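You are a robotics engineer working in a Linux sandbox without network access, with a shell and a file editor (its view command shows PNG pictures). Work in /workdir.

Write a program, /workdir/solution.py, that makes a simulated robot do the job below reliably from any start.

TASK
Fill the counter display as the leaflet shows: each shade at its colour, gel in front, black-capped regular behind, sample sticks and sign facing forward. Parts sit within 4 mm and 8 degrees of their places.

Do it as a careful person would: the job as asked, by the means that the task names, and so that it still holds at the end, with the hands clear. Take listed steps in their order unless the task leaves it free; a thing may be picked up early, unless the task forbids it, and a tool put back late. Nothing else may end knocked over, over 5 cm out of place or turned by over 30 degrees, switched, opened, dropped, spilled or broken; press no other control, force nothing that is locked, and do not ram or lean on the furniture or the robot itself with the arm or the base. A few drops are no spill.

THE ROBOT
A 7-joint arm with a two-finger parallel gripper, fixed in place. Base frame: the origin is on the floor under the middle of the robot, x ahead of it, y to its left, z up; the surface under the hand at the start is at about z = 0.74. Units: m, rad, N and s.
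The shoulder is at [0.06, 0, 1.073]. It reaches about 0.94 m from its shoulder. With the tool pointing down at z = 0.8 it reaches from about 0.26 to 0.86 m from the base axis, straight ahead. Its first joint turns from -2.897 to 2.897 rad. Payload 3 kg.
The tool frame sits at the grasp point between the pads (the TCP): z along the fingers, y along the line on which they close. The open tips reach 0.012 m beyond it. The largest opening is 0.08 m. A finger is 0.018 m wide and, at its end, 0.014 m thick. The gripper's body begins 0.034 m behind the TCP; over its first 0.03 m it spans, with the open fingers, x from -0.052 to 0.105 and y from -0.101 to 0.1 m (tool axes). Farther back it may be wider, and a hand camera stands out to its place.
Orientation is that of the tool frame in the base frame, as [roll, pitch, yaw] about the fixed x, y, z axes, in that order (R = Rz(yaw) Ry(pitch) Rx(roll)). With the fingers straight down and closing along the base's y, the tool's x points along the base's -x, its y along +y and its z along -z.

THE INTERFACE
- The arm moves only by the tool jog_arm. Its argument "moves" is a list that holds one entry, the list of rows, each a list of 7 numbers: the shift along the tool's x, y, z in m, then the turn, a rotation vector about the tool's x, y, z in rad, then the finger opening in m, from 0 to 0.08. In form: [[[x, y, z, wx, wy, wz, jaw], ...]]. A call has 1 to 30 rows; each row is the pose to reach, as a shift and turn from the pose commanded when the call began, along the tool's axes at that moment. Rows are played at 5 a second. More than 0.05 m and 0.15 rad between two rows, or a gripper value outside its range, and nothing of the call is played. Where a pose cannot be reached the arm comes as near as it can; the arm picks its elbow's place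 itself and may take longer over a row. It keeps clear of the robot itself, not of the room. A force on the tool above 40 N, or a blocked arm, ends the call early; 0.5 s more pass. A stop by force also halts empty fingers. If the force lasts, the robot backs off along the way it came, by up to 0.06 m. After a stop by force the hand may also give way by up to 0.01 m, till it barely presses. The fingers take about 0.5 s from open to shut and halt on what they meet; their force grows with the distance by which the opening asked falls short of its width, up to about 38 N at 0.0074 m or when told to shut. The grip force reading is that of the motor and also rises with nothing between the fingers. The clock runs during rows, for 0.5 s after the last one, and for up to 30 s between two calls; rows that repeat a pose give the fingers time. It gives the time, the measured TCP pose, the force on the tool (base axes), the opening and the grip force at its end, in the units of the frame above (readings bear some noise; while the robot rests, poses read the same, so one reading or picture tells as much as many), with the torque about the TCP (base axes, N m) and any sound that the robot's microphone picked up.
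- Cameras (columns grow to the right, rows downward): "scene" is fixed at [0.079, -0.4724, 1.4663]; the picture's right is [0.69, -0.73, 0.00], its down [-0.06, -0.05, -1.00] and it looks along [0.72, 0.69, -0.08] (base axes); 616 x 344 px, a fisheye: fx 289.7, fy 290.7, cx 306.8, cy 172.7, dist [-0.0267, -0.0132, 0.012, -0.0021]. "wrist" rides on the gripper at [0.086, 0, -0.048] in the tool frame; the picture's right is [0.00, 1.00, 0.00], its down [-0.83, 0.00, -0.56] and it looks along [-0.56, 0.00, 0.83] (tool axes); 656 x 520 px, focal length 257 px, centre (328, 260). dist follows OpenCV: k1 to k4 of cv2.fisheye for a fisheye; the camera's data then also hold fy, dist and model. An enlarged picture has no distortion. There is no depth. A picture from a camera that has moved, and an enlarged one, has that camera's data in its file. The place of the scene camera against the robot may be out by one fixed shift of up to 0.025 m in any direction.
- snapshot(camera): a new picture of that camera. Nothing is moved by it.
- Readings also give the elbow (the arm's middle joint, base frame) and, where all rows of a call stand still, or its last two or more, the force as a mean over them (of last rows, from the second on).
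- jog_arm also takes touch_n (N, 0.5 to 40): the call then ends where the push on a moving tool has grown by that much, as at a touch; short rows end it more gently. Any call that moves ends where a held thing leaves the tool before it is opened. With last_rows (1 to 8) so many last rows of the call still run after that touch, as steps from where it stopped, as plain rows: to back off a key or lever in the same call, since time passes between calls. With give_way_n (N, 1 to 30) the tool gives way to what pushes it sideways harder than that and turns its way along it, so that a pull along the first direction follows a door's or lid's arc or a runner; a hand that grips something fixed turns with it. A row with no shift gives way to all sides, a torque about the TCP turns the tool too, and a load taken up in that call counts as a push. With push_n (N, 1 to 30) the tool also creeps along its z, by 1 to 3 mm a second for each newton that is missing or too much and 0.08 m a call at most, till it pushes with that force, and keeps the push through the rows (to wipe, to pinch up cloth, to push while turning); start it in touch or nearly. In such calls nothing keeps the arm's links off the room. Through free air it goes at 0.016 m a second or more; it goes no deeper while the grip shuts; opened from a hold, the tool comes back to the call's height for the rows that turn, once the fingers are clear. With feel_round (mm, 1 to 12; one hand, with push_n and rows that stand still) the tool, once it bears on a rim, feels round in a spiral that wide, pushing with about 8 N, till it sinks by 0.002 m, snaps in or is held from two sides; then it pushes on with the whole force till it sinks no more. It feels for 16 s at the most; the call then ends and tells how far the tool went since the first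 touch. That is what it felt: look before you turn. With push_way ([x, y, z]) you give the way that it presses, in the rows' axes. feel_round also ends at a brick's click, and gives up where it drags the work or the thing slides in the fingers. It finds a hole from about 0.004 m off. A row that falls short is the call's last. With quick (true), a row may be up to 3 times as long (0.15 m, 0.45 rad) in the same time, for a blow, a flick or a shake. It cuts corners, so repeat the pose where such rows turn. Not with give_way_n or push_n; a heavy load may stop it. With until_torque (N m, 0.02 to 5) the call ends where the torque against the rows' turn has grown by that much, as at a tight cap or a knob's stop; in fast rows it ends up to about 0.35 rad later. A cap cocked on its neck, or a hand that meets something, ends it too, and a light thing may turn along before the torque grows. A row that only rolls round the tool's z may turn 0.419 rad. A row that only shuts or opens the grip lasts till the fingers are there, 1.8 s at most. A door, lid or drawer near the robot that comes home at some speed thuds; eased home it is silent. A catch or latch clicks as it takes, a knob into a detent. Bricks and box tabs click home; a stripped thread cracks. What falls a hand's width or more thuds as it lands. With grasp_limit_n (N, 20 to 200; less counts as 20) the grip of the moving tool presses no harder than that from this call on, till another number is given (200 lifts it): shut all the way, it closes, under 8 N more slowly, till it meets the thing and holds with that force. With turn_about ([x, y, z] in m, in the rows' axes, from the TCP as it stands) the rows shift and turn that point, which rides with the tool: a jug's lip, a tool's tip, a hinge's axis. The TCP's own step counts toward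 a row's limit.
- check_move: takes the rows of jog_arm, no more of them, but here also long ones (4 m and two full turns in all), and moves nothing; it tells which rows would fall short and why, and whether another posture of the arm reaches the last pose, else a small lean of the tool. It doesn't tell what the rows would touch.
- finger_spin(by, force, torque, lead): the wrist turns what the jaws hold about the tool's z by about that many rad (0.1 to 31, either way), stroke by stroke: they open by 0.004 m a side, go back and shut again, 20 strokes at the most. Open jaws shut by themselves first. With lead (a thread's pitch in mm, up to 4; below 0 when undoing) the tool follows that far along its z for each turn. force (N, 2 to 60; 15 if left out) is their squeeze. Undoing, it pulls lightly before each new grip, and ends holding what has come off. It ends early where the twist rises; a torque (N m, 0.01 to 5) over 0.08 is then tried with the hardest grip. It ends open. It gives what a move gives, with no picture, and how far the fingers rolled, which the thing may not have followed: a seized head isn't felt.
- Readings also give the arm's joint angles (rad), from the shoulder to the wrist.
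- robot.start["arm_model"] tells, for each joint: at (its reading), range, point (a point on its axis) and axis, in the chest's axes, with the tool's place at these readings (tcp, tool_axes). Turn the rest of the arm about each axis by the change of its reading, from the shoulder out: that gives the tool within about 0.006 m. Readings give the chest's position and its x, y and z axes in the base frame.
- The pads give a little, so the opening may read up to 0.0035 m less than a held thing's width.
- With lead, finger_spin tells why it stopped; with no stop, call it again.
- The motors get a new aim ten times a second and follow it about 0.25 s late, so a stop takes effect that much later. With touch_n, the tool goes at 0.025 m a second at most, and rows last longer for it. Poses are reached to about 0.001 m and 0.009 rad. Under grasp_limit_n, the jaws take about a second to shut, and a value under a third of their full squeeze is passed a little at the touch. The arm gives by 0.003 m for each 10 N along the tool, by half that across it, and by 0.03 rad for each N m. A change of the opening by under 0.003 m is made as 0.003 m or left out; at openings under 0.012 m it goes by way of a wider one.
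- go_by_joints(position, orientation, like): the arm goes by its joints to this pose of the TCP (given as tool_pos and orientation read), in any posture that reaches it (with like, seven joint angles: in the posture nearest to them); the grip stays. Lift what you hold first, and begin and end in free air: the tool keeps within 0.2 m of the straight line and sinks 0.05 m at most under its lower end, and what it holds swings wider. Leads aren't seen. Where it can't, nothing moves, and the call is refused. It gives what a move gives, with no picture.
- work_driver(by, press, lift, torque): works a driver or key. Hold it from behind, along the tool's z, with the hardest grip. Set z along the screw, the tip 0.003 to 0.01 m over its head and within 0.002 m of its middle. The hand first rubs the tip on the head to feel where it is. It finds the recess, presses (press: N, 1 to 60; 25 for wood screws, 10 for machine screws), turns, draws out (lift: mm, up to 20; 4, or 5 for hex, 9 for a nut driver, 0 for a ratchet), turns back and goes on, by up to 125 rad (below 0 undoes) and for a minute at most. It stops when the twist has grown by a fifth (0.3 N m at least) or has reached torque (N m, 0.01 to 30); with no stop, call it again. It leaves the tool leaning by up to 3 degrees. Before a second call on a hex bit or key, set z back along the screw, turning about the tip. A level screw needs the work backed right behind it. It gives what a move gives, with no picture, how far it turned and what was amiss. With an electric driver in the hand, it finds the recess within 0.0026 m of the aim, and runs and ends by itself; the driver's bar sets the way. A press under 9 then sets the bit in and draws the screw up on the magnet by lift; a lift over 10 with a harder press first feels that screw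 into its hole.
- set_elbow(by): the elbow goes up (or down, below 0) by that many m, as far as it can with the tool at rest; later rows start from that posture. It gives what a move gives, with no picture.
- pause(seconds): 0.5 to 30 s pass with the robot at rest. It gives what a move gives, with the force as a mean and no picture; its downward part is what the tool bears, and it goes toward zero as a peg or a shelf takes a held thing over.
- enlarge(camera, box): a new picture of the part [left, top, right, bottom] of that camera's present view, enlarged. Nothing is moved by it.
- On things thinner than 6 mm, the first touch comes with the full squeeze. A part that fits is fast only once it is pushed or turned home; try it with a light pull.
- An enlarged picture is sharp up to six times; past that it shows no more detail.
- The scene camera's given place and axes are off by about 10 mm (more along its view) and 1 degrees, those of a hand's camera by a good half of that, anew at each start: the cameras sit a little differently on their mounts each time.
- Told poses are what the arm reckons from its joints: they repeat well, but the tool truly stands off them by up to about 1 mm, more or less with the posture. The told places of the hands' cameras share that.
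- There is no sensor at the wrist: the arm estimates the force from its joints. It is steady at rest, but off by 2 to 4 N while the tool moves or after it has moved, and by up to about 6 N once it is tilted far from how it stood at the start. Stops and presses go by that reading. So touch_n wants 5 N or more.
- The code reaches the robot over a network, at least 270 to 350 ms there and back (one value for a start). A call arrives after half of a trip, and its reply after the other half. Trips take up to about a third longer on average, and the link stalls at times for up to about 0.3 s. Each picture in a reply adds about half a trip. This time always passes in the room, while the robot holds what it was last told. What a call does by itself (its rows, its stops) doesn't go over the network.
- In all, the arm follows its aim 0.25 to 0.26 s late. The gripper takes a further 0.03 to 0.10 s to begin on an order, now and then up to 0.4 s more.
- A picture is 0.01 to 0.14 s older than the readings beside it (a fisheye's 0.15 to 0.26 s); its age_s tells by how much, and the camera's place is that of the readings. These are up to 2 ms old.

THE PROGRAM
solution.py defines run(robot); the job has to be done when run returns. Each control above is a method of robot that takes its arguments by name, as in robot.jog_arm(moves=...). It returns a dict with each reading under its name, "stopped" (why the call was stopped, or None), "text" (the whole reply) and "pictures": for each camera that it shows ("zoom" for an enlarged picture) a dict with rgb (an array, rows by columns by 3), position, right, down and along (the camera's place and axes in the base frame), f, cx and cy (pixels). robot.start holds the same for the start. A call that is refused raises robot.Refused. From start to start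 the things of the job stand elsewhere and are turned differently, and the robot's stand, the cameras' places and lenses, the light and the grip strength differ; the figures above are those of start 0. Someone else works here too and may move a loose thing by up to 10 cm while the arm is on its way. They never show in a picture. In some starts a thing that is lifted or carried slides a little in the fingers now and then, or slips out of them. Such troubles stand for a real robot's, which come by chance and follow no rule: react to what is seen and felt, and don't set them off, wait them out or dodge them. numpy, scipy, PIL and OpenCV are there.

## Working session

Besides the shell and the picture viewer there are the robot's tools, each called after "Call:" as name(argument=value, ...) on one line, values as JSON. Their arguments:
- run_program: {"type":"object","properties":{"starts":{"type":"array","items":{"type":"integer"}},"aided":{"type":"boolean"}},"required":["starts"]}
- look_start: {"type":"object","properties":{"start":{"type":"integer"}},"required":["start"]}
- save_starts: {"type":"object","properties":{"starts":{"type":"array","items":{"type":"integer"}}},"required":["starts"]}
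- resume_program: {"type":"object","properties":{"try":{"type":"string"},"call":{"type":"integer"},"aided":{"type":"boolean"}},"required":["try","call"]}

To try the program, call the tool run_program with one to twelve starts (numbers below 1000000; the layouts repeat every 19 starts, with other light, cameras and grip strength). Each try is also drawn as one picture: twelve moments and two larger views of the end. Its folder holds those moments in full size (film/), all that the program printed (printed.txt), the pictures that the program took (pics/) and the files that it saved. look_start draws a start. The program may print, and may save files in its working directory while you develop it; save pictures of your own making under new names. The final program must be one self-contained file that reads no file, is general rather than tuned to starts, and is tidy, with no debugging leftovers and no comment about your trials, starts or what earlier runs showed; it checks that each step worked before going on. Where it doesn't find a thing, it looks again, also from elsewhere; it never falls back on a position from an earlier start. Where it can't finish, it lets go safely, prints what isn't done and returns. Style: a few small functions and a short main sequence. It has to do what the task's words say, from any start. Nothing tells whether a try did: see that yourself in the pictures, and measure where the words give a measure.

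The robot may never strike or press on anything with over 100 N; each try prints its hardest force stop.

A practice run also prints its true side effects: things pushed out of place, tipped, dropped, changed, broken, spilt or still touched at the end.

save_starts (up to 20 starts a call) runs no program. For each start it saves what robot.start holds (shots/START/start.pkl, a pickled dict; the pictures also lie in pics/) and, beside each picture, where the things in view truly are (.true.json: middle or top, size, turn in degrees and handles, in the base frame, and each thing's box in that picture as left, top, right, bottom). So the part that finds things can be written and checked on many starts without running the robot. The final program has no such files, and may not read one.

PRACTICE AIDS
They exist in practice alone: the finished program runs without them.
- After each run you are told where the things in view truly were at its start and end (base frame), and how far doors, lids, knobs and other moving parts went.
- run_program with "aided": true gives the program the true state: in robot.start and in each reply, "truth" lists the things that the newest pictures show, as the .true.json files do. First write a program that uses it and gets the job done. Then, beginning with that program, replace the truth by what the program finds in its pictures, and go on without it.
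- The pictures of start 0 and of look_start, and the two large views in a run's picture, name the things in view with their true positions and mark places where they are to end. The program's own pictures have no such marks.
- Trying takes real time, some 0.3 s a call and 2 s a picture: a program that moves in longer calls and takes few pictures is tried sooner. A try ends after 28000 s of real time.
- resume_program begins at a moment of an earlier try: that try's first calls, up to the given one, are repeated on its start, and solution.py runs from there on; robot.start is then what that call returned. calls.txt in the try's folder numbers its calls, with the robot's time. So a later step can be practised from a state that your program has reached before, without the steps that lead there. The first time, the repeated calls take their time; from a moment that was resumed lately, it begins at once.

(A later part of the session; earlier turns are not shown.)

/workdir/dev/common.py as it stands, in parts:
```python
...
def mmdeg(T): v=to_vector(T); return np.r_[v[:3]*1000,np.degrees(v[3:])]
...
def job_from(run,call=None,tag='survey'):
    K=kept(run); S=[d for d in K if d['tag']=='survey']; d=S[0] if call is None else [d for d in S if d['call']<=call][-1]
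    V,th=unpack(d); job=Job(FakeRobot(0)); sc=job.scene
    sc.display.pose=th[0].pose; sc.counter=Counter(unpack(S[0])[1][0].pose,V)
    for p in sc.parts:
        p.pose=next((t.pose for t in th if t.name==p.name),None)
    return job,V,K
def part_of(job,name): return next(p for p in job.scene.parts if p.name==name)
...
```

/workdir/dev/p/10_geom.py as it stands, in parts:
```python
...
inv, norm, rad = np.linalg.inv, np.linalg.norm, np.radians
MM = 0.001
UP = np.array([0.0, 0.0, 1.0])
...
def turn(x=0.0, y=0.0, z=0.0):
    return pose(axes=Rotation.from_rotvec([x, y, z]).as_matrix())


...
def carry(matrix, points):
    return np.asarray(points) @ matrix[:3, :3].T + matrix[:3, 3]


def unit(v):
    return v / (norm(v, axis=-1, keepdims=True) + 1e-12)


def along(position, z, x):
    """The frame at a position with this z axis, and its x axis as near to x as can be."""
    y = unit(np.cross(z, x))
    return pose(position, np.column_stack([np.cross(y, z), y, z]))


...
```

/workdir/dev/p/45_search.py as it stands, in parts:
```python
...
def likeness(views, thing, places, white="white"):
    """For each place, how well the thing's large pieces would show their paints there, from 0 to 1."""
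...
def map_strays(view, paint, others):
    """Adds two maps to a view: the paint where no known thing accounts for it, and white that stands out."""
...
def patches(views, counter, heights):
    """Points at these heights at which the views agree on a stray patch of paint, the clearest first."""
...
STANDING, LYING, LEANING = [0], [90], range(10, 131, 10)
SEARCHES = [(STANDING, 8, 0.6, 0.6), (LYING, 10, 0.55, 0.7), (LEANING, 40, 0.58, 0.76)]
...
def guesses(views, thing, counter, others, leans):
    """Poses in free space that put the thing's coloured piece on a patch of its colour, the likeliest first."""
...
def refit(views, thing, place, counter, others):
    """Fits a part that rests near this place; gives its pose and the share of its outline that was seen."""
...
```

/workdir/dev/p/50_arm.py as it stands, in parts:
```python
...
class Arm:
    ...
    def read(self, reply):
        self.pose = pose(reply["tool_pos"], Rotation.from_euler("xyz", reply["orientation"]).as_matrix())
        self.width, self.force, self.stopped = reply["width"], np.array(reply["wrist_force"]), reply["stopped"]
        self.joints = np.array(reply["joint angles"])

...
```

```bash
cd /workdir/dev; cat p/10_geom.py p/20_shapes.py; cat t49.py common.py
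```

```text
"""Fills the stepped counter display in the leaflet's order: sign, sticks, regular, gel.

Poses are 4 x 4 matrices in the base frame.  The display's frame has x along its rows (pink to
purple), y toward its back and its origin on the counter.  A part's frame has z along the part,
from its foot up; sticks and sign face along their -y.
"""
import contextlib
import functools
import heapq
import itertools
from collections import namedtuple

import cv2
import numpy as np
from scipy.ndimage import gaussian_filter1d, map_coordinates, maximum_filter
from scipy.spatial.transform import Rotation

inv, norm, rad = np.linalg.inv, np.linalg.norm, np.radians
MM = 0.001
UP = np.array([0.0, 0.0, 1.0])


# ---------------------------------------------------------------- poses

def pose(position=(0, 0, 0), axes=np.eye(3)):
    matrix = np.eye(4)
    matrix[:3, :3], matrix[:3, 3] = axes, position
    return matrix


def shift(x=0.0, y=0.0, z=0.0):
    return pose((x, y, z))


def turn(x=0.0, y=0.0, z=0.0):
    return pose(axes=Rotation.from_rotvec([x, y, z]).as_matrix())


def raised(place, by):
    return shift(z=by) @ place


def from_vector(v):
    return shift(*v[:3]) @ turn(*v[3:])


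def to_vector(matrix):
    return np.r_[matrix[:3, 3], Rotation.from_matrix(matrix[:3, :3]).as_rotvec()]


def carry(matrix, points):
    return np.asarray(points) @ matrix[:3, :3].T + matrix[:3, 3]


def unit(v):
    return v / (norm(v, axis=-1, keepdims=True) + 1e-12)


def along(position, z, x):
    """The frame at a position with this z axis, and its x axis as near to x as can be."""
    y = unit(np.cross(z, x))
    return pose(position, np.column_stack([np.cross(y, z), y, z]))


def alike(a, b, distance=0.02, angle=0.16):
    return norm(a[:3, 3] - b[:3, 3]) < distance and np.sum(a[:3, :3] * b[:3, :3]) > 1 + 2 * np.cos(angle)


def lean_of(matrix):
    return np.arccos(np.clip(matrix[2, 2], -1, 1))


# ---------------------------------------------------------------- the kit, as convex pieces (mm)

Piece = namedtuple("Piece", "paint points")

# Hue and its tolerance in degrees, and the least saturation.
SHADES = {"pink": (334, 20, 0.25), "orange": (16, 13, 0.42), "yellow": (64, 18, 0.28),
          "green": (118, 22, 0.25), "blue": (219, 27, 0.30), "purple": (279, 24, 0.22)}
PAINTS = dict(SHADES, leaf=(135, 40, 0.12), cloth=(175, 18, 0.3), wood=(33, 13, 0.24))
COLUMN = {shade: (i - 2.5) * 44 for i, shade in enumerate(SHADES)}
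# For each kind of part: y of its row, height of the rim and depth of the hole.
ROWS = {"sign": (67.5, 60, 16), "stick": (32.5, 60, 16), "regular": (-7.5, 48, 12), "gel": (-55.5, 30, 12)}
RACK_SLOTS = [(side * x, 144.1, 26) for side in (-1, 1) for x in (185, 228, 271)]  # the mouths of the sticks' slots
COUNTER_Z, BOARD, CELL = 0.74, 8 * MM, 2 * MM
STANDS = rad(8)  # the lean up to which a part stands by itself or in a hole


def box(paint, x, y, z):
    return Piece(paint, np.array(list(itertools.product(x, y, z))) * MM)


def lathe(paint, profile, x=0, y=0):
    a = np.arange(40) * np.pi / 20
    rings = [np.column_stack([x + r * np.cos(a), y + r * np.sin(a), 0 * a + z]) for z, r in profile]
    return Piece(paint, np.vstack(rings) * MM)


def nail_tip(paint, foot):
    a = np.linspace(0, np.pi, 9)
    profile = [(0.2, 1.9), (1.6, 3.3), (4.2, 4.8), (8.4, 5.85), (14, 6.1), (24, 6.1)]
    rings = [np.column_stack([r * np.cos(a), -0.55 * r * np.sin(a), 0 * a + foot + z]) for z, r in profile]
    return Piece(paint, np.vstack(rings) * MM)


def shape_of(kind, shade):
    if kind == "display":
        return display_shape()
    if kind == "rack":
        return [box("dark", (x - 6.4, x + 6.4), (y - 1.5, y + 1.5), (z,)) for x, y, z in RACK_SLOTS]
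    body = [(0, 15), (0.6, 15.7), (2, 16.45), (30, 16.4), (33, 14.8), (37, 10.7), (40.5, 7.2)]
    if kind == "regular":
        return [lathe(shade, body), lathe("dark", [(41, 9.45), (82.5, 8.85), (83.6, 8.3), (84, 7)]),
                lathe(shade, [(84.1, 4)])]
    if kind == "gel":
        return [lathe("white", body), lathe("white", [(41, 9.5), (51.7, 9.45)]), lathe(shade, [(51.7, 9.5), (75, 9.15)]),
                lathe("white", [(75, 9.1), (76.3, 8.7), (77, 7.6)]), lathe(shade, [(77.2, 7.5)])]
    if kind == "foot":  # the low end of a stick
        return [box("white", (-6.05, 6.05), (-1, 1), (0, 10))]
    if kind == "stick":
        return [box("white", (-6.05, 6.05), (-1, 1), (0, 45.7)), nail_tip(shade, 46), nail_tip(shade, 76)]
    return [box("leaf", (-120, 120), (-1.5,), (0, 140)), box("white", (-120, 120), (-1.5, 1.5), (140,)),
            *(box("white", (x,), (-1.5, 1.5), (0, 140)) for x in (-120, 120))]


def back_of_stick(shade):
    return [box("white", (-6.05, 6.05), (-1, 1), (0, 45)), box("white", (-4, 4), (0, 1), (45, 90)),
            box(shade, (-6.1, 6.1), (-1, 0), (90, 100))]


def display_shape():
    pieces = [box("dark", (-120.6, 120.6), (65.6, 69.4), (60,))]
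    for shade, x in COLUMN.items():
        pieces += [lathe(shade, [(ROWS[row][1] + 0.3, 21.15)], x, ROWS[row][0]) for row in ("gel", "regular")]
        pieces += [box(shade, (x - 14, x + 14), (y - 4, y + 4), (60.3,)) for y in (23.5, 41.5)]
    return pieces


def steps_shape():
    return [box(None, (-158, 158), (front, 80), (8, top)) for front, top in ((-80, 30), (-32, 48), (16, 60))]


def board_shape():
    """The board under the display, and the racks on it."""
    return [box(None, (-301, 301), (-98, 188), (0, 8)), box(None, (-295, 295), (132, 164), (8, 26))]


def finger_shape(width):
    half = width / 2 / MM
    return [Piece(None, np.vstack([box(None, x, (s * (half + inner), s * (half + outer)), (z,)).points
                                   for x, inner, outer, z in sections]))
            for s in (-1, 1)
            for sections in ([((-9, 9), -0.5, 15, 12), ((-9, 9), -0.5, 15, -8)],
                             [((-9, 9), 5, 15, -4), ((-11, 11), 13, 27, -26), ((-11, 11), 13, 27, -40)])]


def crust(x, y, z, pitch=7):
    """Points all over the faces of a box."""
    points = box(None, *(np.linspace(a, b, int(abs(b - a) / pitch) + 2) for a, b in (x, y, z))).points
    return points[np.any((points == points.min(0)) | (points == points.max(0)), axis=1)]


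# The gripper's body, the block on its back, the camera and its stalk, and the wrist.
HAND = np.vstack([crust((-21, 21), (-101, 101), (-34, -60)), crust((-30, 30), (-101, 101), (-60, -100), 10),
                  crust((-52, -28), (-13, 13), (-50, -96)), crust((72, 115), (-17, 17), (-44, -88)),
                  crust((30, 72), (-10, 10), (-62, -96)), crust((-44, 44), (-44, 44), (-105, -250), 15)])
BELLY = box(None, (0,), range(-100, 101, 20), range(-40, 201, 20)).points


@functools.lru_cache
def hand_points(width):
    fingers = [(x, side * (width / 2 / MM + y), z) for side in (-1, 1) for x in (-9, -3, 3, 9) for z in range(12, -31, -6)
               for y in np.linspace(0, min(18 - z / 3, 27), 4)]
    return np.vstack([np.array(fingers) * MM, HAND])


class Thing:
    """Something with a known shape, and the pose in which it was last seen."""

    def __init__(self, kind, shade=None):
        self.kind, self.shade, self.pose, self.seen = kind, shade, None, False
        self.tried = self.seated = self.askew = False  # whether it was brought to its hole, is home there, and leans
        self.laid = False  # whether it was laid down in the open, to be stood up from there
        self.pieces = shape_of(kind, shade)
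        self.name = f"{shade} {kind}" if shade else kind
        self.points = np.vstack([piece.points for piece in self.pieces])
        self.bottle, self.length = kind in ("gel", "regular"), self.points[:, 2].max()
        self.middle = UP * self.length / 2
        self.looks = [self.pieces] + [back_of_stick(shade)] * (kind == "stick")

    def sighted(self, place):
        """Notes where the latest look showed it; if nowhere, it still counts as an obstacle where it was."""
        self.seen, self.pose = place is not None, self.pose if place is None else place

    def side(self, places, origin):
        """Which of its looks it shows to a camera, for a pose or for many."""
        return (np.sum(places[..., :3, 1] * unit(origin - places[..., :3, 3]), -1) > 0.15) * (len(self.looks) - 1)

exec(open('/workdir/dev/common.py').read())
# run:call:x:y:z  -> crops of the survey views round a point (mm, counter frame)
ims=[]
for a in sys.argv[1:]:
    r,c,x,y,z,*n=a.split(':'); job,V,K=job_from(r,int(c)); P=carry(job.scene.counter.frame,np.array([x,y,z],float)*MM)
    th=[part_of(job,k.replace('_',' ')) for k in n]; th=[t for t in th if t.pose is not None]
    V=sorted([v for v in V if v.at(v.free,v.pixels(P[None]))[0]],key=lambda v:norm(v.origin()-P))[:4]
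    for v in V: ims.append(cv2.getRectSubPix(overlay(v,th,scale=2),(320,300),tuple(map(float,v.pixels(P)*2))))
    ims+=[np.zeros((300,320,3),np.uint8)]*(4-len(V))
sheet(ims,4)
import glob,pickle,sys,time,json
exec(''.join(open(f).read() for f in sorted(glob.glob('/workdir/dev/p/*.py'))))
from PIL import Image
np.set_printoptions(precision=2,suppress=True,linewidth=200)
def toolpose(r): return pose(r['tool_pos'],Rotation.from_euler('xyz',r['orientation']).as_matrix())
def pic(r): return list(r['pictures'].values())[0]
def mmdeg(T): v=to_vector(T); return np.r_[v[:3]*1000,np.degrees(v[3:])]
def overlay(view,things,crop=None,scale=1,floor=0,others=()):
    im=cv2.resize(view.raw,None,fx=scale,fy=scale,interpolation=cv2.INTER_CUBIC); allp=[]
    for t in things:
        for paint,P,N in outline_points(view,t,t.pose,[o for o in list(things)+list(others) if o is not t],floor):
            U=(view.pixels(carry(t.pose,P))+.5)*scale-.5; allp.append(U)
            for u in U: cv2.circle(im,tuple(np.rint(u*16).astype(int)),12,(255,0,0) if paint not in('pink','orange') else (0,255,255),-1,cv2.LINE_AA,4)
    if crop and allp:
        U=np.vstack(allp); c=(U.min(0)+U.max(0))/2
        im=cv2.getRectSubPix(im,crop,tuple(map(float,np.rint(c))))
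    return im
def sheet(ims,cols,name='dev/m.png',rot=True):
    h=max(i.shape[0] for i in ims);w=max(i.shape[1] for i in ims)
    S=np.zeros((h*((len(ims)+cols-1)//cols),w*cols,3),np.uint8)
    for j,i in enumerate(ims): S[j//cols*h:j//cols*h+i.shape[0],j%cols*w:j%cols*w+i.shape[1]]=i[::-1,::-1] if rot else i
    Image.fromarray(S).save('/workdir/'+name)
def survey_data(s):
    d=pickle.load(open(f'/workdir/runs/006_start{s}/out.pkl','rb'))
    eye=Eye(toolpose(d['start']),d['start']['pictures']['wrist'])
    cal=[View(eye,pic(r),0.08) for n,r in d['out'] if n=='cal']
    D=Thing('display'); D.pose=spot_display(cal[0],D)
    eye.gain=colour_cast(cal,D)
    for v in cal: v.develop()
    D.pose,q=fit(cal,D,D.pose,(10,10,6,0.3,0.3,2),reaches=(6,4,3,2,1,1),calibrate=True)
    truth={t['name']:t for n,r in [(0,d['start'])]+d['out'] for t in r['truth']}
    return d,eye,D,q,truth
def load(name):
    d=pickle.load(open('/workdir/'+name,'rb')); eye=Eye.__new__(Eye); eye.__dict__.update(d['eye'])
    def up(v):
        if isinstance(v,dict) and v.get('view'):
            T=v['told']; return View(eye,dict(rgb=v['rgb'],position=T[:3,3],right=T[:3,0],down=T[:3,1],along=T[:3,2],f=v['f'],cx=v['centre'][0]+.5,cy=v['centre'][1]+.5),v['width'])
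        if isinstance(v,list): return [up(x) for x in v]
        if isinstance(v,dict): return {k:up(x) for k,x in v.items()}
        return v
    d=up(d); d['eye']=eye; return d
_S=None
def sur(s,names=('sur',)):
    global _S
    _S=_S or pickle.load(open('/workdir/dev/sur.pkl','rb')); c=_S[s]
    eye=Eye.__new__(Eye); eye.__dict__.update(c['eye']); D=Thing('display'); D.pose=c['D']
    return [View(eye,p,0.08) for n,p in c['pics'] if n in names],D,c['truth']
def ortho(V,F,z=0,xr=(-.6,.6),yr=(-.45,.4),step=.002):
    g=np.stack(np.meshgrid(np.arange(*xr,step),np.arange(*yr,step)[::-1],[z]),-1)[:,:,0]; W=carry(F,g)
    best=np.full(g.shape[:2],9.);out=np.zeros(g.shape,np.uint8)
    for v in V:
        u=v.pixels(W); d=norm(W-v.origin(),axis=-1); ok=(v.at(v.free,u)>0)&(d<best); best[ok]=d[ok]
        for c in range(3): out[...,c][ok]=v.at(v.raw[...,c],u)[ok]
    for x in np.arange(-.6,.61,.1):
        for y in np.arange(-.4,.41,.1): cv2.circle(out,(int((x-xr[0])/step),int((yr[1]-y)/step)),2,(255,0,0),-1)
    return out
def kept(run):
    f=open(glob.glob(f'/workdir/runs/{run}*/kept.pkl')[0],'rb'); out=[]
    while True:
        try: d=pickle.load(f)
        except EOFError: return out
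        out.append(d)
def unpack(d,eye=None):
    if eye is None: eye=Eye.__new__(Eye); eye.__dict__.update(d['eye'])
    V=[]
    for v in d['views']:
        T=v['told']; V.append(View(eye,dict(rgb=cv2.imdecode(v['png'],1),position=T[:3,3],right=T[:3,0],down=T[:3,1],along=T[:3,2],f=v['f'],cx=v['centre'][0]+.5,cy=v['centre'][1]+.5),v['width']))
    th=[]
    for k,s,p in d['things']: t=Thing(k,s); t.pose=p; th.append(t)
    return V,th
class FakeRobot:
    def __init__(s,start):
        s.start=pickle.load(open(sorted(glob.glob('/workdir/shots/*/start.pkl'))[0],'rb')); s.Refused=RuntimeError
    def check_move(s,moves): return dict(text='')
def job_from(run,call=None,tag='survey'):
    K=kept(run); S=[d for d in K if d['tag']=='survey']; d=S[0] if call is None else [d for d in S if d['call']<=call][-1]
    V,th=unpack(d); job=Job(FakeRobot(0)); sc=job.scene
    sc.display.pose=th[0].pose; sc.counter=Counter(unpack(S[0])[1][0].pose,V)
    for p in sc.parts:
        p.pose=next((t.pose for t in th if t.name==p.name),None)
    return job,V,K
def part_of(job,name): return next(p for p in job.scene.parts if p.name==name)
def brief(T):
    z=T[:3,2]; return '(%.0f %.0f %.0f h%.0f t%.0f>%.0f)'%(*T[:3,3]*1000,np.degrees(np.arctan2(-T[1,1],-T[0,1])),np.degrees(np.arccos(-z[2])),np.degrees(np.arctan2(-z[0],z[1])))
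```

```bash
cd /workdir/dev; cat > t50.py <<'EOF'
exec(open('/workdir/dev/common.py').read())
# run:call:name  -> diagnose find
for a in sys.argv[1:]:
    r,c,n=a.split(':'); job,V,K=job_from(r,int(c)); sc=job.scene; p=part_of(job,n.replace('_',' '))
    others=sc.others(p); F=inv(sc.counter.frame)
    print(a,len(V),'pose',None if p.pose is None else mmdeg(F@p.pose))
    for leans,tries,known,enough in SEARCHES:
        t=time.time(); G=guesses(V,p,sc.counter,others,leans)
        heights=np.arange(0.004,0.17,0.006) if leans is LEANING else 0.005
        if leans is LEANING: print(' patches',(carry(F,patches(V,sc.counter,heights)[:12])*1000).round())
        print(' leans',leans,len(G),time.time()-t)
        res=[]
        for k,g in enumerate(G[:tries]):
            place,share=refit(V,p,g,sc.counter,others); m=np.sqrt(share*likeness(V,p,[place])[0]); res.append((m,k,share,place))
        for m,k,share,place in sorted(res,key=lambda r:-r[0])[:4]:
            print('   ',k,round(m,2),round(share,2),(carry(F,place[:3,3])*1000).round(),(carry(F@place,UP*p.length)*1000).round(),'face',np.round(place[2,1],2))
EOF
timeout 550 python t50.py 021_start103:349:yellow_stick 021_start103:525:purple_stick
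```

```text
021_start103:349:yellow_stick 10 pose None
 leans [0] 22 0.2989695072174072
    0 0.24 0.19 [-276.  220.   -0.] [-276.  220.  100.] face 0.0
    7 0.18 0.13 [-281.  218.   -0.] [-281.  219.  100.] face 0.0
    1 0.14 0.07 [ 41. 150.   8.] [ 41. 150. 108.] face 0.0
    2 0.13 0.07 [ 58. 172.   8.] [ 58. 172. 108.] face -0.0
 leans [90] 139 0.4024975299835205
    4 0.23 0.13 [71. 81.  5.] [-18. 127.   6.] face 1.0
    1 0.21 0.12 [-98.  83.   5.] [ -8. 127.   5.] face 1.0
    9 0.21 0.11 [-97.  95.   5.] [ -3. 129.   4.] face 0.0
    0 0.15 0.07 [259.  96.   5.] [341.  39.   5.] face 1.0
 patches [[  82.   70.  166.]
 [  54.  106.  142.]
 [  42.  122.  130.]
 [ -86.   66.  166.]
 [  26.   62.  166.]
 [ -30.   70.  160.]
 [  -6.   66.  166.]
 [-274.  214.   70.]
 [ -42.  102.  142.]
 [ -82.  110.  142.]
 [  86.  126.  130.]
 [ 338.   42.    4.]]
 leans range(10, 131, 10) 110 5.515480041503906
    3 0.48 0.37 [  4.  51. 210.] [ 87.  76. 160.] face 0.87
    5 0.47 0.36 [ -2.  59. 193.] [ 92.  72. 161.] face -0.95
    9 0.45 0.32 [108.  54. 211.] [ 21.  64. 164.] face 0.88
    20 0.45 0.31 [ -6.  75. 199.] [ 87.  72. 163.] face 0.93
021_start103:525:purple_stick 10 pose [183.98 155.47   6.72  90.27   2.47   2.49]
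 leans [0] 6 0.26389026641845703
    0 0.2 0.18 [-221.  183.    8.] [-221.  183.  108.] face 0.0
    1 0.14 0.27 [-331.  194.   -0.] [-332.  194.  100.] face 0.0
    4 0.14 0.14 [-365.  201.   -0.] [-365.  201.  100.] face 0.0
    5 0.13 0.09 [193.  15.   8.] [193.  14. 108.] face 0.0
 leans [90] 24 0.2406775951385498
    1 0.51 0.41 [184. 155.   7.] [190.  56.   6.] face 1.0
    6 0.33 0.16 [233. -16.   4.] [182.  70.   5.] face 0.0
    3 0.31 0.14 [285.  54.   6.] [186.  63.   6.] face 1.0
    0 0.3 0.14 [242. 139.   2.] [187.  56.   8.] face 1.0
 patches [[ 342.  110.  100.]
 [ 318.   58.  148.]
 [ 330.   82.  124.]
 [ 450.   86.  124.]
 [ 190.   54.   16.]
 [ 418.  106.  100.]
 [ 354.   58.  148.]
 [ 390.   10.  166.]
 [-366.  198.   70.]
 [ 242.   90.  166.]
 [-346.  150.  100.]
 [ 298.  166.  130.]]
 leans range(10, 131, 10) 56 5.554882049560547
    22 0.43 0.3 [181. 141.  32.] [189.  43.  16.] face -0.0
    2 0.42 0.28 [209. 146.  -2.] [186.  50.  17.] face 0.98
    18 0.41 0.26 [-292.  257.   87.] [-368.  194.   70.] face 0.98
    10 0.41 0.25 [196. -24.  65.] [183.  60.  12.] face 0.04
```

```bash
cd /workdir/dev; cat p/30_view.py p/40_find.py
```

```text
# ---------------------------------------------------------------- pictures

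class Eye:
    """What is learnt about the hand camera: its error on the mount and its colour cast."""

    def __init__(self, tool, picture):
        self.on_tool = inv(tool) @ told_pose(picture)
        self.error, self.gain = np.eye(4), np.ones(3, np.float32)


def told_pose(picture):
    axes = np.column_stack([picture["right"], picture["down"], picture["along"]])
    return pose(picture["position"], Rotation.from_matrix(axes).as_matrix())


class View:
    """One picture of the hand camera, with its geometry and maps of the paints in it."""

    def __init__(self, eye, picture, width):
        self.eye, self.raw, self.told = eye, picture["rgb"], told_pose(picture)
        self.f, self.centre = picture["f"], np.array([picture["cx"], picture["cy"]]) - 0.5
        self.tool, self.fingers = self.told @ inv(eye.on_tool), finger_shape(width)
        self.size = np.array(self.raw.shape[1::-1])
        self.develop()

    def develop(self):
        self.rgb = cv2.GaussianBlur(self.raw * self.eye.gain / 255, (0, 0), 0.7)
        self.hsv, self.maps = cv2.cvtColor(self.rgb, cv2.COLOR_RGB2HSV), {}
        self.free = np.ones(self.raw.shape[:2], np.uint8)
        for piece in self.fingers + [box(None, (-22, 22), (-100, 100), (-33, -45))]:
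            self.blank(self.free, carry(self.tool, piece.points), int(self.f / 50))

    def blank(self, image, points, border):
        outline = cv2.convexHull(self.pixels(points).astype(np.int32))
        cv2.fillConvexPoly(image, outline, 0)
        cv2.polylines(image, [outline], True, 0, border)

    def origin(self):
        return (self.told @ self.eye.error)[:3, 3]

    def pixels(self, points, error=None):
        local = carry(inv(self.told @ (self.eye.error if error is None else error)), points)
        return np.clip(local[..., :2] / np.maximum(local[..., 2:], 1e-3) * self.f + self.centre, -3e4, 3e4)

    def at(self, image, pixels):
        """The image's values at these pixels; 0 outside of it."""
        index = np.rint(pixels).astype(int)
        inside = np.all((index >= 0) & (index < self.size), axis=-1)
        index[~inside] = 0
        return image[index[..., 1], index[..., 0]] * inside

    def paint(self, name):
        """How much each pixel looks like this paint, from 0 to 1."""
        if name not in self.maps:
            hue, saturation, value = cv2.split(self.hsv)
            if name == "dark":
                self.maps[name] = ramp(value, 0.42, 0.24) * ramp(saturation * value, 0.16, 0.10)
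            elif name == "white":
                self.maps[name] = ramp(saturation, 0.30, 0.16) * ramp(value, 0.22, 0.34)
            else:
                middle, tolerance, least = PAINTS[name]
                off = np.abs((hue - middle + 180) % 360 - 180)
                self.maps[name] = (ramp(off, tolerance + 3, tolerance - 3) * ramp(saturation, least, least + 0.15)
                                   * ramp(saturation * value, 0.03, 0.10))
            if name == "leaf":
                self.maps[name] = np.maximum(self.maps[name], 0.8 * self.paint("dark"))
        return self.maps[name]


def ramp(x, zero, one):
    return np.clip((x - zero) / (one - zero), 0, 1)


# ---------------------------------------------------------------- fitting outlines to pictures

def outline_points(view, thing, place, others, floor):
    """Visible points on the outlines of a thing's pieces: paint, point on the thing, pixel normal."""
    origin = view.origin()
    drawn = [(piece, where, owner) for owner, where in [(thing, place)] + [(t, t.pose) for t in others]
             for piece in owner.looks[owner.side(where, origin)]]
    drawn.sort(key=lambda d: -norm(carry(d[1], d[0].points.mean(0)) - origin) - {"display": 2, "rack": 2, "sign": 1}.get(d[2].kind, 0))
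    order, hulls = np.zeros(view.free.shape, np.int16), []
    for k, (piece, where, _) in enumerate(drawn, 1):
        pixels = view.pixels(carry(where, piece.points))
        corners = cv2.convexHull(pixels.astype(np.float32), returnPoints=False)[:, 0]
        cv2.fillConvexPoly(order, np.rint(pixels[corners] * 4).astype(np.int32), k, shift=2)
        hulls.append((piece.points[corners], pixels[corners]))
    paints = np.array([None] + [piece.paint for piece, _, _ in drawn])
    narrow = thing.kind == "sign"  # seen edge-on, its short ends and the creases between them tell the most
    for k, ((piece, _, owner), (points, pixels)) in enumerate(zip(drawn, hulls), 1):
        if owner is not thing:
            continue
        sides, steps = np.roll(pixels, -1, 0) - pixels, np.roll(points, -1, 0) - points
        run = np.r_[0, np.cumsum(norm(steps, axis=1))]
        run += np.arange(len(run)) * 1e-9
        stations = np.arange(0.5 * MM, run[-1], max(1.2 * MM, run[-1] / 150, 3 * norm(place[:3, 3] - origin) / view.f))
        if narrow:
            stations = np.r_[stations, (run[:-1] + np.outer(np.linspace(0.25, 0.75, 30), np.diff(run))).ravel()]
        side = np.searchsorted(run, stations) - 1
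        samples = points[side] + steps[side] * ((stations - run[side]) / np.diff(run)[side])[:, None]
        normals = unit(sides[side][:, ::-1] * [1, -1])
        world = carry(place, samples)
        spots = view.pixels(world)
        inner, outer = view.at(order, spots - 1.5 * normals), view.at(order, spots + 2 * normals)
        seen = (inner == k) & (outer <= k) & ((paints[outer] != piece.paint) | narrow) & (world[:, 2] > floor)
        seen &= (view.at(view.free, spots + 4 * normals) > 0) & (view.at(view.free, spots - 4 * normals) > 0)
        if seen.any():
            yield piece.paint, samples[seen], normals[seen]


def find_edges(view, paint, spots, normals, reach, inset):
    """Along each normal, the offset in pixels at which the paint ends, and how clear that edge is."""
    steps = np.arange(-np.ceil(reach) - 3, np.ceil(reach) + 3.1, 0.5)
    line = np.moveaxis(spots[:, None] + normals[:, None] * steps[:, None], -1, 0)[::-1]
    rgb = np.stack([map_coordinates(view.rgb[..., c], line, order=1, mode="nearest") for c in range(3)], -1)
    painted = map_coordinates(view.paint(paint), line, order=1, mode="nearest")
    slope = norm(gaussian_filter1d(rgb, 1.2, axis=1, order=1), axis=2) * 2
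    middle, after = slope[:, 5:-5], painted[:, 10:]
    # Gloss pales a paint toward its edge, so paint farther in counts too.
    before = np.maximum(painted[:, :-10], 0.5 * view.at(view.paint(paint), spots - inset * normals)[:, None])
    peak = (middle >= slope[:, 4:-6]) & (middle >= slope[:, 6:-4])
    clear = middle * peak * before * (1 - after * (0.6 if paint in ("white", "dark") else 0.95))
    best = np.argmax(np.sqrt(clear) * np.exp(-0.7 * (steps[5:-5] / reach) ** 2), axis=1)
    row = np.arange(len(spots))
    left, top, right = (slope[row, best + 5 + d] for d in (-1, 0, 1))
    fine = np.clip(0.25 * (left - right) / np.minimum(left - 2 * top + right, -1e-9), -0.25, 0.25)
    return steps[best + 5] + fine, ramp(clear[row, best], 0.004, 0.03)


def fit(views, thing, start, doubt, others=(), pivot=None, reaches=(5, 3, 2, 1, 1), floor=0.0, calibrate=False):
    """Moves a thing's model onto its edges in the views.

    doubt tells how far (mm, degrees) it may be from start along and about the pivot's axes.
    Gives its pose and the share of its outline that has an edge under it.  With calibrate, the
    camera's error on its mount is solved for too.
    """
    pivot, eye = start if pivot is None else pivot, views[0].eye
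    sigma = np.r_[np.array(doubt[:3]) * MM, rad(doubt[3:])]
    x, behind = np.zeros(6), inv(pivot) @ start
    if calibrate:
        x, sigma = np.r_[x, to_vector(eye.error)], np.r_[sigma, [6 * MM] * 3, [0.012] * 3]

    def place(x):
        return pivot @ from_vector(x[:6]) @ behind

    def misses(x):
        where, error = place(x), from_vector(x[6:]) if calibrate else None
        return np.concatenate([np.sum((view.pixels(carry(where, points), error) - edges) * normals, 1)
                               for view, points, normals, edges in found])

    for reach in reaches:
        found, trust, grain = [], [], []
        for view in views:
            scale = view.f * MM / norm(carry(place(x), thing.pieces[0].points.mean(0)) - view.origin())
            rows = []
            for paint, points, normals in outline_points(view, thing, place(x), others, floor):
                spots = view.pixels(carry(place(x), points))
                offsets, clear = find_edges(view, paint, spots, normals, max(reach * scale, 2), 6 * scale)
                rows.append((points, normals, spots + normals * offsets[:, None]))
                trust.append(clear)
                grain.append(np.full(len(clear), 0.4 + 0.2 * reach * scale))
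            if rows:
                found.append((view, *map(np.vstack, zip(*rows))))
        if not found:
            return start, 0.0
        trust, grain = np.concatenate(trust), np.concatenate(grain)
        miss, origin = misses(x), x.copy()
        slopes = np.column_stack([(misses(x + 1e-5 * e) - miss) / 1e-5 for e in np.eye(len(x))])
        for k in range(8):
            left = (miss + slopes @ (x - origin)) / grain
            weight = trust / (1 + (left / max(1, 3 - k)) ** 2) ** 2 / (3 * grain) ** 2
            stiffness = slopes.T @ (slopes * weight[:, None]) + np.diag(sigma ** -2.0)
            x = x - np.linalg.solve(stiffness, slopes.T @ (weight * left * grain) + x / sigma ** 2)
        if calibrate:
            eye.error = from_vector(x[6:])
    return place(x), np.sum((trust > 0.25) * (np.abs(left) < 1.7)) / (len(trust) + 5)


# ---------------------------------------------------------------- searching pictures

def ring_centres(view):
    """Likely places of the coloured rings in a view, taken to lie halfway up the display."""
    steps = np.arange(-0.6, 0.6, 2 * MM)
    grid = np.stack(np.meshgrid(steps, steps, [0]), -1)[:, :, 0] + [*view.origin()[:2], COUNTER_Z + 0.039]
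    spots = view.pixels(grid)
    radius = 2 * np.hypot(*np.mgrid[-13:14, -13:14])
    ring, hole = np.abs(radius - 19.4) < 2.5, (radius < 14) | (np.abs(radius - 25) < 1)
    found = []
    for shade in SHADES:
        flat = view.at(view.paint(shade) * view.free, spots)
        match = cv2.filter2D(flat, -1, ring / ring.sum() - 2.0 * hole / hole.sum())
        peaks = (match > 0.15) & (match == cv2.dilate(match, np.ones((15, 15))))
        found += [(shade, centre) for centre in grid[peaks][np.argsort(-match[peaks])[:3]]]
    return found


def display_likeness(view, place):
    """How many of the display's rings and bars show their colour if it stands in this place."""
    total = 0.0
    for piece in display_shape()[1:]:
        middle = piece.points.mean(0)
        points = middle + (piece.points - middle) * (0.92 if len(piece.points) > 4 else 0.5)
        spots = view.pixels(carry(place, points))
        total += np.mean(view.at(view.paint(piece.paint), spots) * view.at(view.free, spots))
    return total


def spot_display(view, display):
    """The display's rough pose in a view, or None."""
    guesses, origin = [], view.origin()
    for (a, p), (b, q) in itertools.combinations(ring_centres(view), 2):
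        apart = (COLUMN[b] - COLUMN[a]) * MM
        if apart and abs(norm(q - p) - apart) < 0.004 + 0.06 * apart:
            for y, z, _ in (ROWS["gel"], ROWS["regular"]):
                centre = origin + (p - origin) * (COUNTER_Z + z * MM - origin[2]) / (p[2] - origin[2])
                guesses.append(along(centre, UP, q - p) @ shift(-COLUMN[a] * MM, -y * MM, -z * MM))
    guesses.sort(key=lambda guess: -display_likeness(view, guess))
    fits = [fit([view], display, guess, (8, 8, 4, 0.3, 0.3, 3))[0] for guess in guesses[:3]]
    best = max(fits, key=lambda place: display_likeness(view, place), default=None)
    return best if best is not None and display_likeness(view, best) > 4 else None


def colour_cast(views, display):
    """The gains that make the display's top white."""
    points = carry(display.pose, [(x * MM, y * MM, 0.06) for x in range(-150, 151, 10) for y in (52, 58, 75)])
    rgb = np.vstack([np.column_stack([view.at(view.raw[..., c] * view.free, view.pixels(points)) for c in range(3)])
                     for view in views]).astype(np.float32)
    rgb = rgb[(rgb.min(1) > 60) & (rgb.max(1) < 245)]
    return np.median(rgb.mean(1, keepdims=True) / rgb, axis=0) if len(rgb) > 10 else np.ones(3, np.float32)
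```

```bash
cd /workdir/dev; python t49.py 021_start103:349:-22:-30:45 021_start103:525:187:100:15:purple_stick; cp m.png m2.png
```

```text
(no output)
```

View /workdir/dev/m2.png

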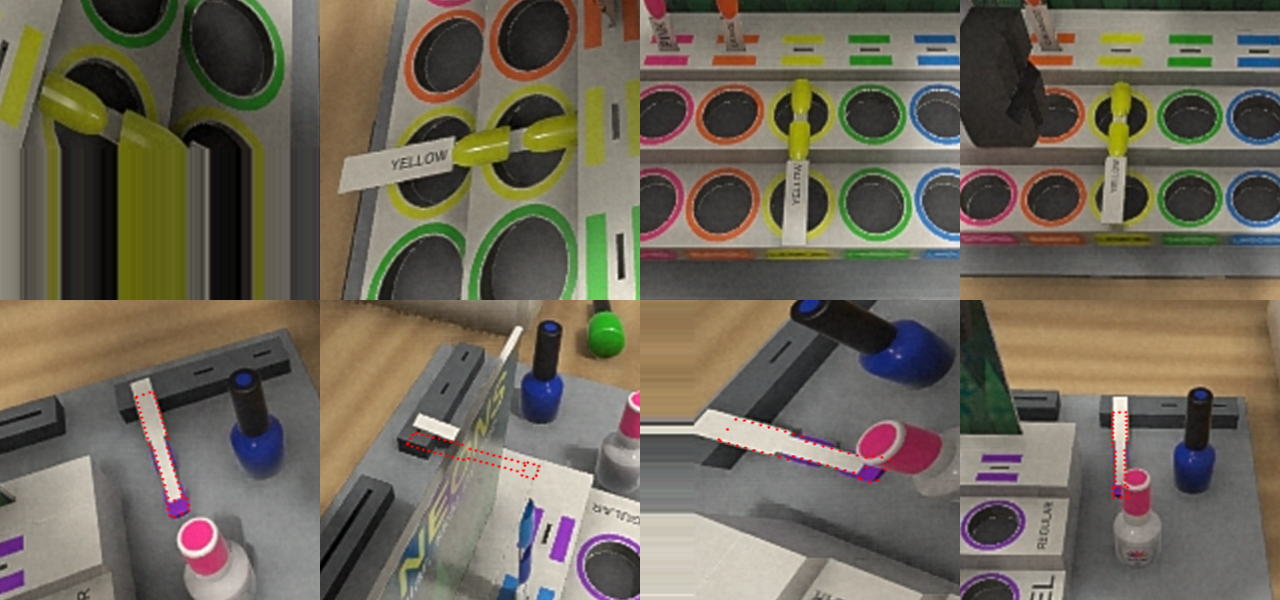

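```bash
cd /workdir/dev; cat > t51.py <<'EOF'
exec(open('/workdir/dev/common.py').read())
job,V,K=job_from('021_start103',525); sc=job.scene; p=part_of(job,'purple stick'); others=sc.others(p); F=sc.counter.frame
a,b=np.array([184,152,29.])*MM,np.array([190,54,11.])*MM
g=F@along(a,unit(b-a),np.cross(UP,unit(b-a)))
if g[2,1]<0: g=g@turn(z=np.pi)
for v in V: map_strays(v,'purple',others)
for k in range(2):
    print(likeness(V,p,[g]),likeness(V,p,[g],'chalk'))
    g,s=refit(V,p,g,sc.counter,others); print(s,np.sqrt(s*likeness(V,p,[g])[0]),carry(inv(F)@g,[[0,0,0],[0,0,.1]])*1000,g[2,1])
G=guesses(V,p,sc.counter,others,LEANING)
for k,x in enumerate(G[:40]):
    e=carry(inv(F)@x,[[0,0,0],[0,0,.1]])*1000
    if norm(e[1]-b*1000)<25: print(k,e.ravel().round(),round(x[2,1],2),likeness(V,p,[x],'chalk'))
EOF
timeout 550 python t51.py
```

```text
[0.75] [0.72]
0.7638888888888888 0.7504126970529216 [[185.9  149.83  28.57]
 [189.99  51.35  11.65]] 0.9856119528652734
[0.74] [0.71]
0.7647058823529411 0.751068857944932 [[185.89 149.75  28.6 ]
 [189.98  51.27  11.7 ]] 0.9856451120781915
0 [233. 137.   0. 188.  50.  17.] 0.98 [0.65]
2 [214. 144.   0. 189.  49.  17.] 0.98 [0.65]
5 [147.   1.  71. 195.  60.   7.] -0.77 [0.42]
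6 [220. 136.   1. 184.  44.  18.] 0.0 [0.61]
8 [157. 141.   0. 192.  49.  17.] 0.98 [0.63]
10 [192. -22.  60. 188.  64.  10.] -0.0 [0.49]
13 [186. -14.  71. 190.  62.   7.] -0.77 [0.41]
15 [193. 141.   1. 188.  42.  18.] 0.0 [0.53]
17 [178. -12.  73. 190.  63.   8.] -0.0 [0.48]
22 [184. 141.  31. 189.  42.  14.] 0.0 [0.57]
24 [231.   0.  73. 183.  60.   8.] -0.0 [0.48]
29 [159. 136.  14. 194.  43.  14.] -1.0 [0.28]
```

```bash
cd /workdir/dev; ls ../runs | tail -22; for f in t44.py t45.py t46.py t48.py; do echo "== $f"; head -c 900 $f; done
```

```text
013_start31
013_start34
014_start40
014_start43
014_start45
015_start46
015_start47
015_start49
016_start0
017_start42
017_start44
017_start52
017_start66
018_start52
018_start66
019_start52
020_start100
020_start102
020_start106
021_start103
021_start107
021_start109
== t44.py
exec(open('/workdir/dev/common.py').read())
K=kept(sys.argv[1]); calls=list(map(int,sys.argv[2].split(','))); ims=[]
for d in K:
    if d['tag'] in('held',) and d['call'] in calls:
        V,th=unpack(d); 
        ims.append(overlay(V[0],th[:1],crop=(240,900),scale=2.6)); print(d['call'],V[0].f)
sheet(ims,6)
== t45.py
exec(open('/workdir/dev/common.py').read())
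import re,os
F=Thing('stick','pink'); F.kind='foot'; F.pieces=[box("white",(-6.05,6.05),(-1,1),(0,10))]; F.looks=[F.pieces]
TR=[(0, 0), (0, -1), (0, 1), (0, 0), (1, -2), (-1, 2), (0, 0), (-1, -1), (1, 1), (0, 0), (0, -3), (0, 3),(0, 0), (0, -5), (0, 5), (0, 0), (2, 0), (-2, 0), (0, 0), (0, -7), (0, 7), (0, 0), (0, -4), (0, 4),(0, 0), (0, -9), (0, 9), (0, 0), (0, -2), (0, 2)]
for r in sys.argv[1:]:
  for folder in sorted(glob.glob(f'/workdir/runs/{r}*')):
    run=os.path.basename(folder); L=[(int(l[1:l.index(']')]),l) for l in open(folder+'/log.txt') if l.startswith('[')]
    out=[];last=-99
    for d in kept(run):
        if d['tag']=='held' and d['things'][0][0]=='stick':
            V,th=unpack(d); p=th[0]; v=V[0]
            new,share=fit(V,F,p.pose,(0.05,0.05,0.05,0.4,4,0.05),pivot=v.tool,reaches=(8,5,3,2,1))
            delta=(inv(th[1].po== t46.py
exec(open('/workdir/dev/common.py').read())
job,V,K=job_from('017_start42'); sc=job.scene; arm=job.arm; old=sc.counter
seen=set()
for s in range(19):
    T={t['name']:t for f in glob.glob(f'/workdir/shots/{s}/pics/*.true.json') for t in (lambda j: j if isinstance(j,list) else j['things'])(json.load(open(f)))}
    D=T['stepped counter display']; F=shift(*D['centre'][:2],0.74)@turn(z=rad(D['yaw']))
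    key=tuple(np.round(D['centre'][:2],2))
    c=Counter.__new__(Counter); c.__dict__.update(old.__dict__); c.frame=F
    y=np.arange(420)[:,None]*CELL+c.corner[1]+np.zeros((1,650)); c.clutter=np.float32(y>0.29); c.fringe=c.clutter.copy()
    sc.counter=c; sc.display.pose=sc.rack.pose=F
    for p in sc.parts: p.pose=None
    for p in sc.parts:
        t=T.get(f'{p.shade} {p.kind} tester')
        if t and t['tilt']<20: p.pose=shift(*t['centre'][:2],t['centre'][2]-p.length/2)
    out=[]
    for l== t48.py
exec(open('/workdir/dev/common.py').read())
for a in sys.argv[1:]:
    r,c,n=a.split(':'); job,V,K=job_from(r,int(c)); sc=job.scene; sc.rack.pose=sc.counter.frame; F=inv(sc.rack.pose)
    p=part_of(job,n.replace('_',' ')); job.arm.aim=hand_at(sc.rack.pose,*FRONT)
    job.hand.drag=lambda s,t,w: print('  drag',brief(F@t))
    print(a,mmdeg(F@p.pose)); t=time.time()
    for g,goals,fin in job.moves(p):
        plan=job.choose(p,g,goals); print('  ',fin.__name__,plan and brief(F@p.pose@plan[0].tool))
    print('  ',job.draw_out(p),time.time()-t)
```

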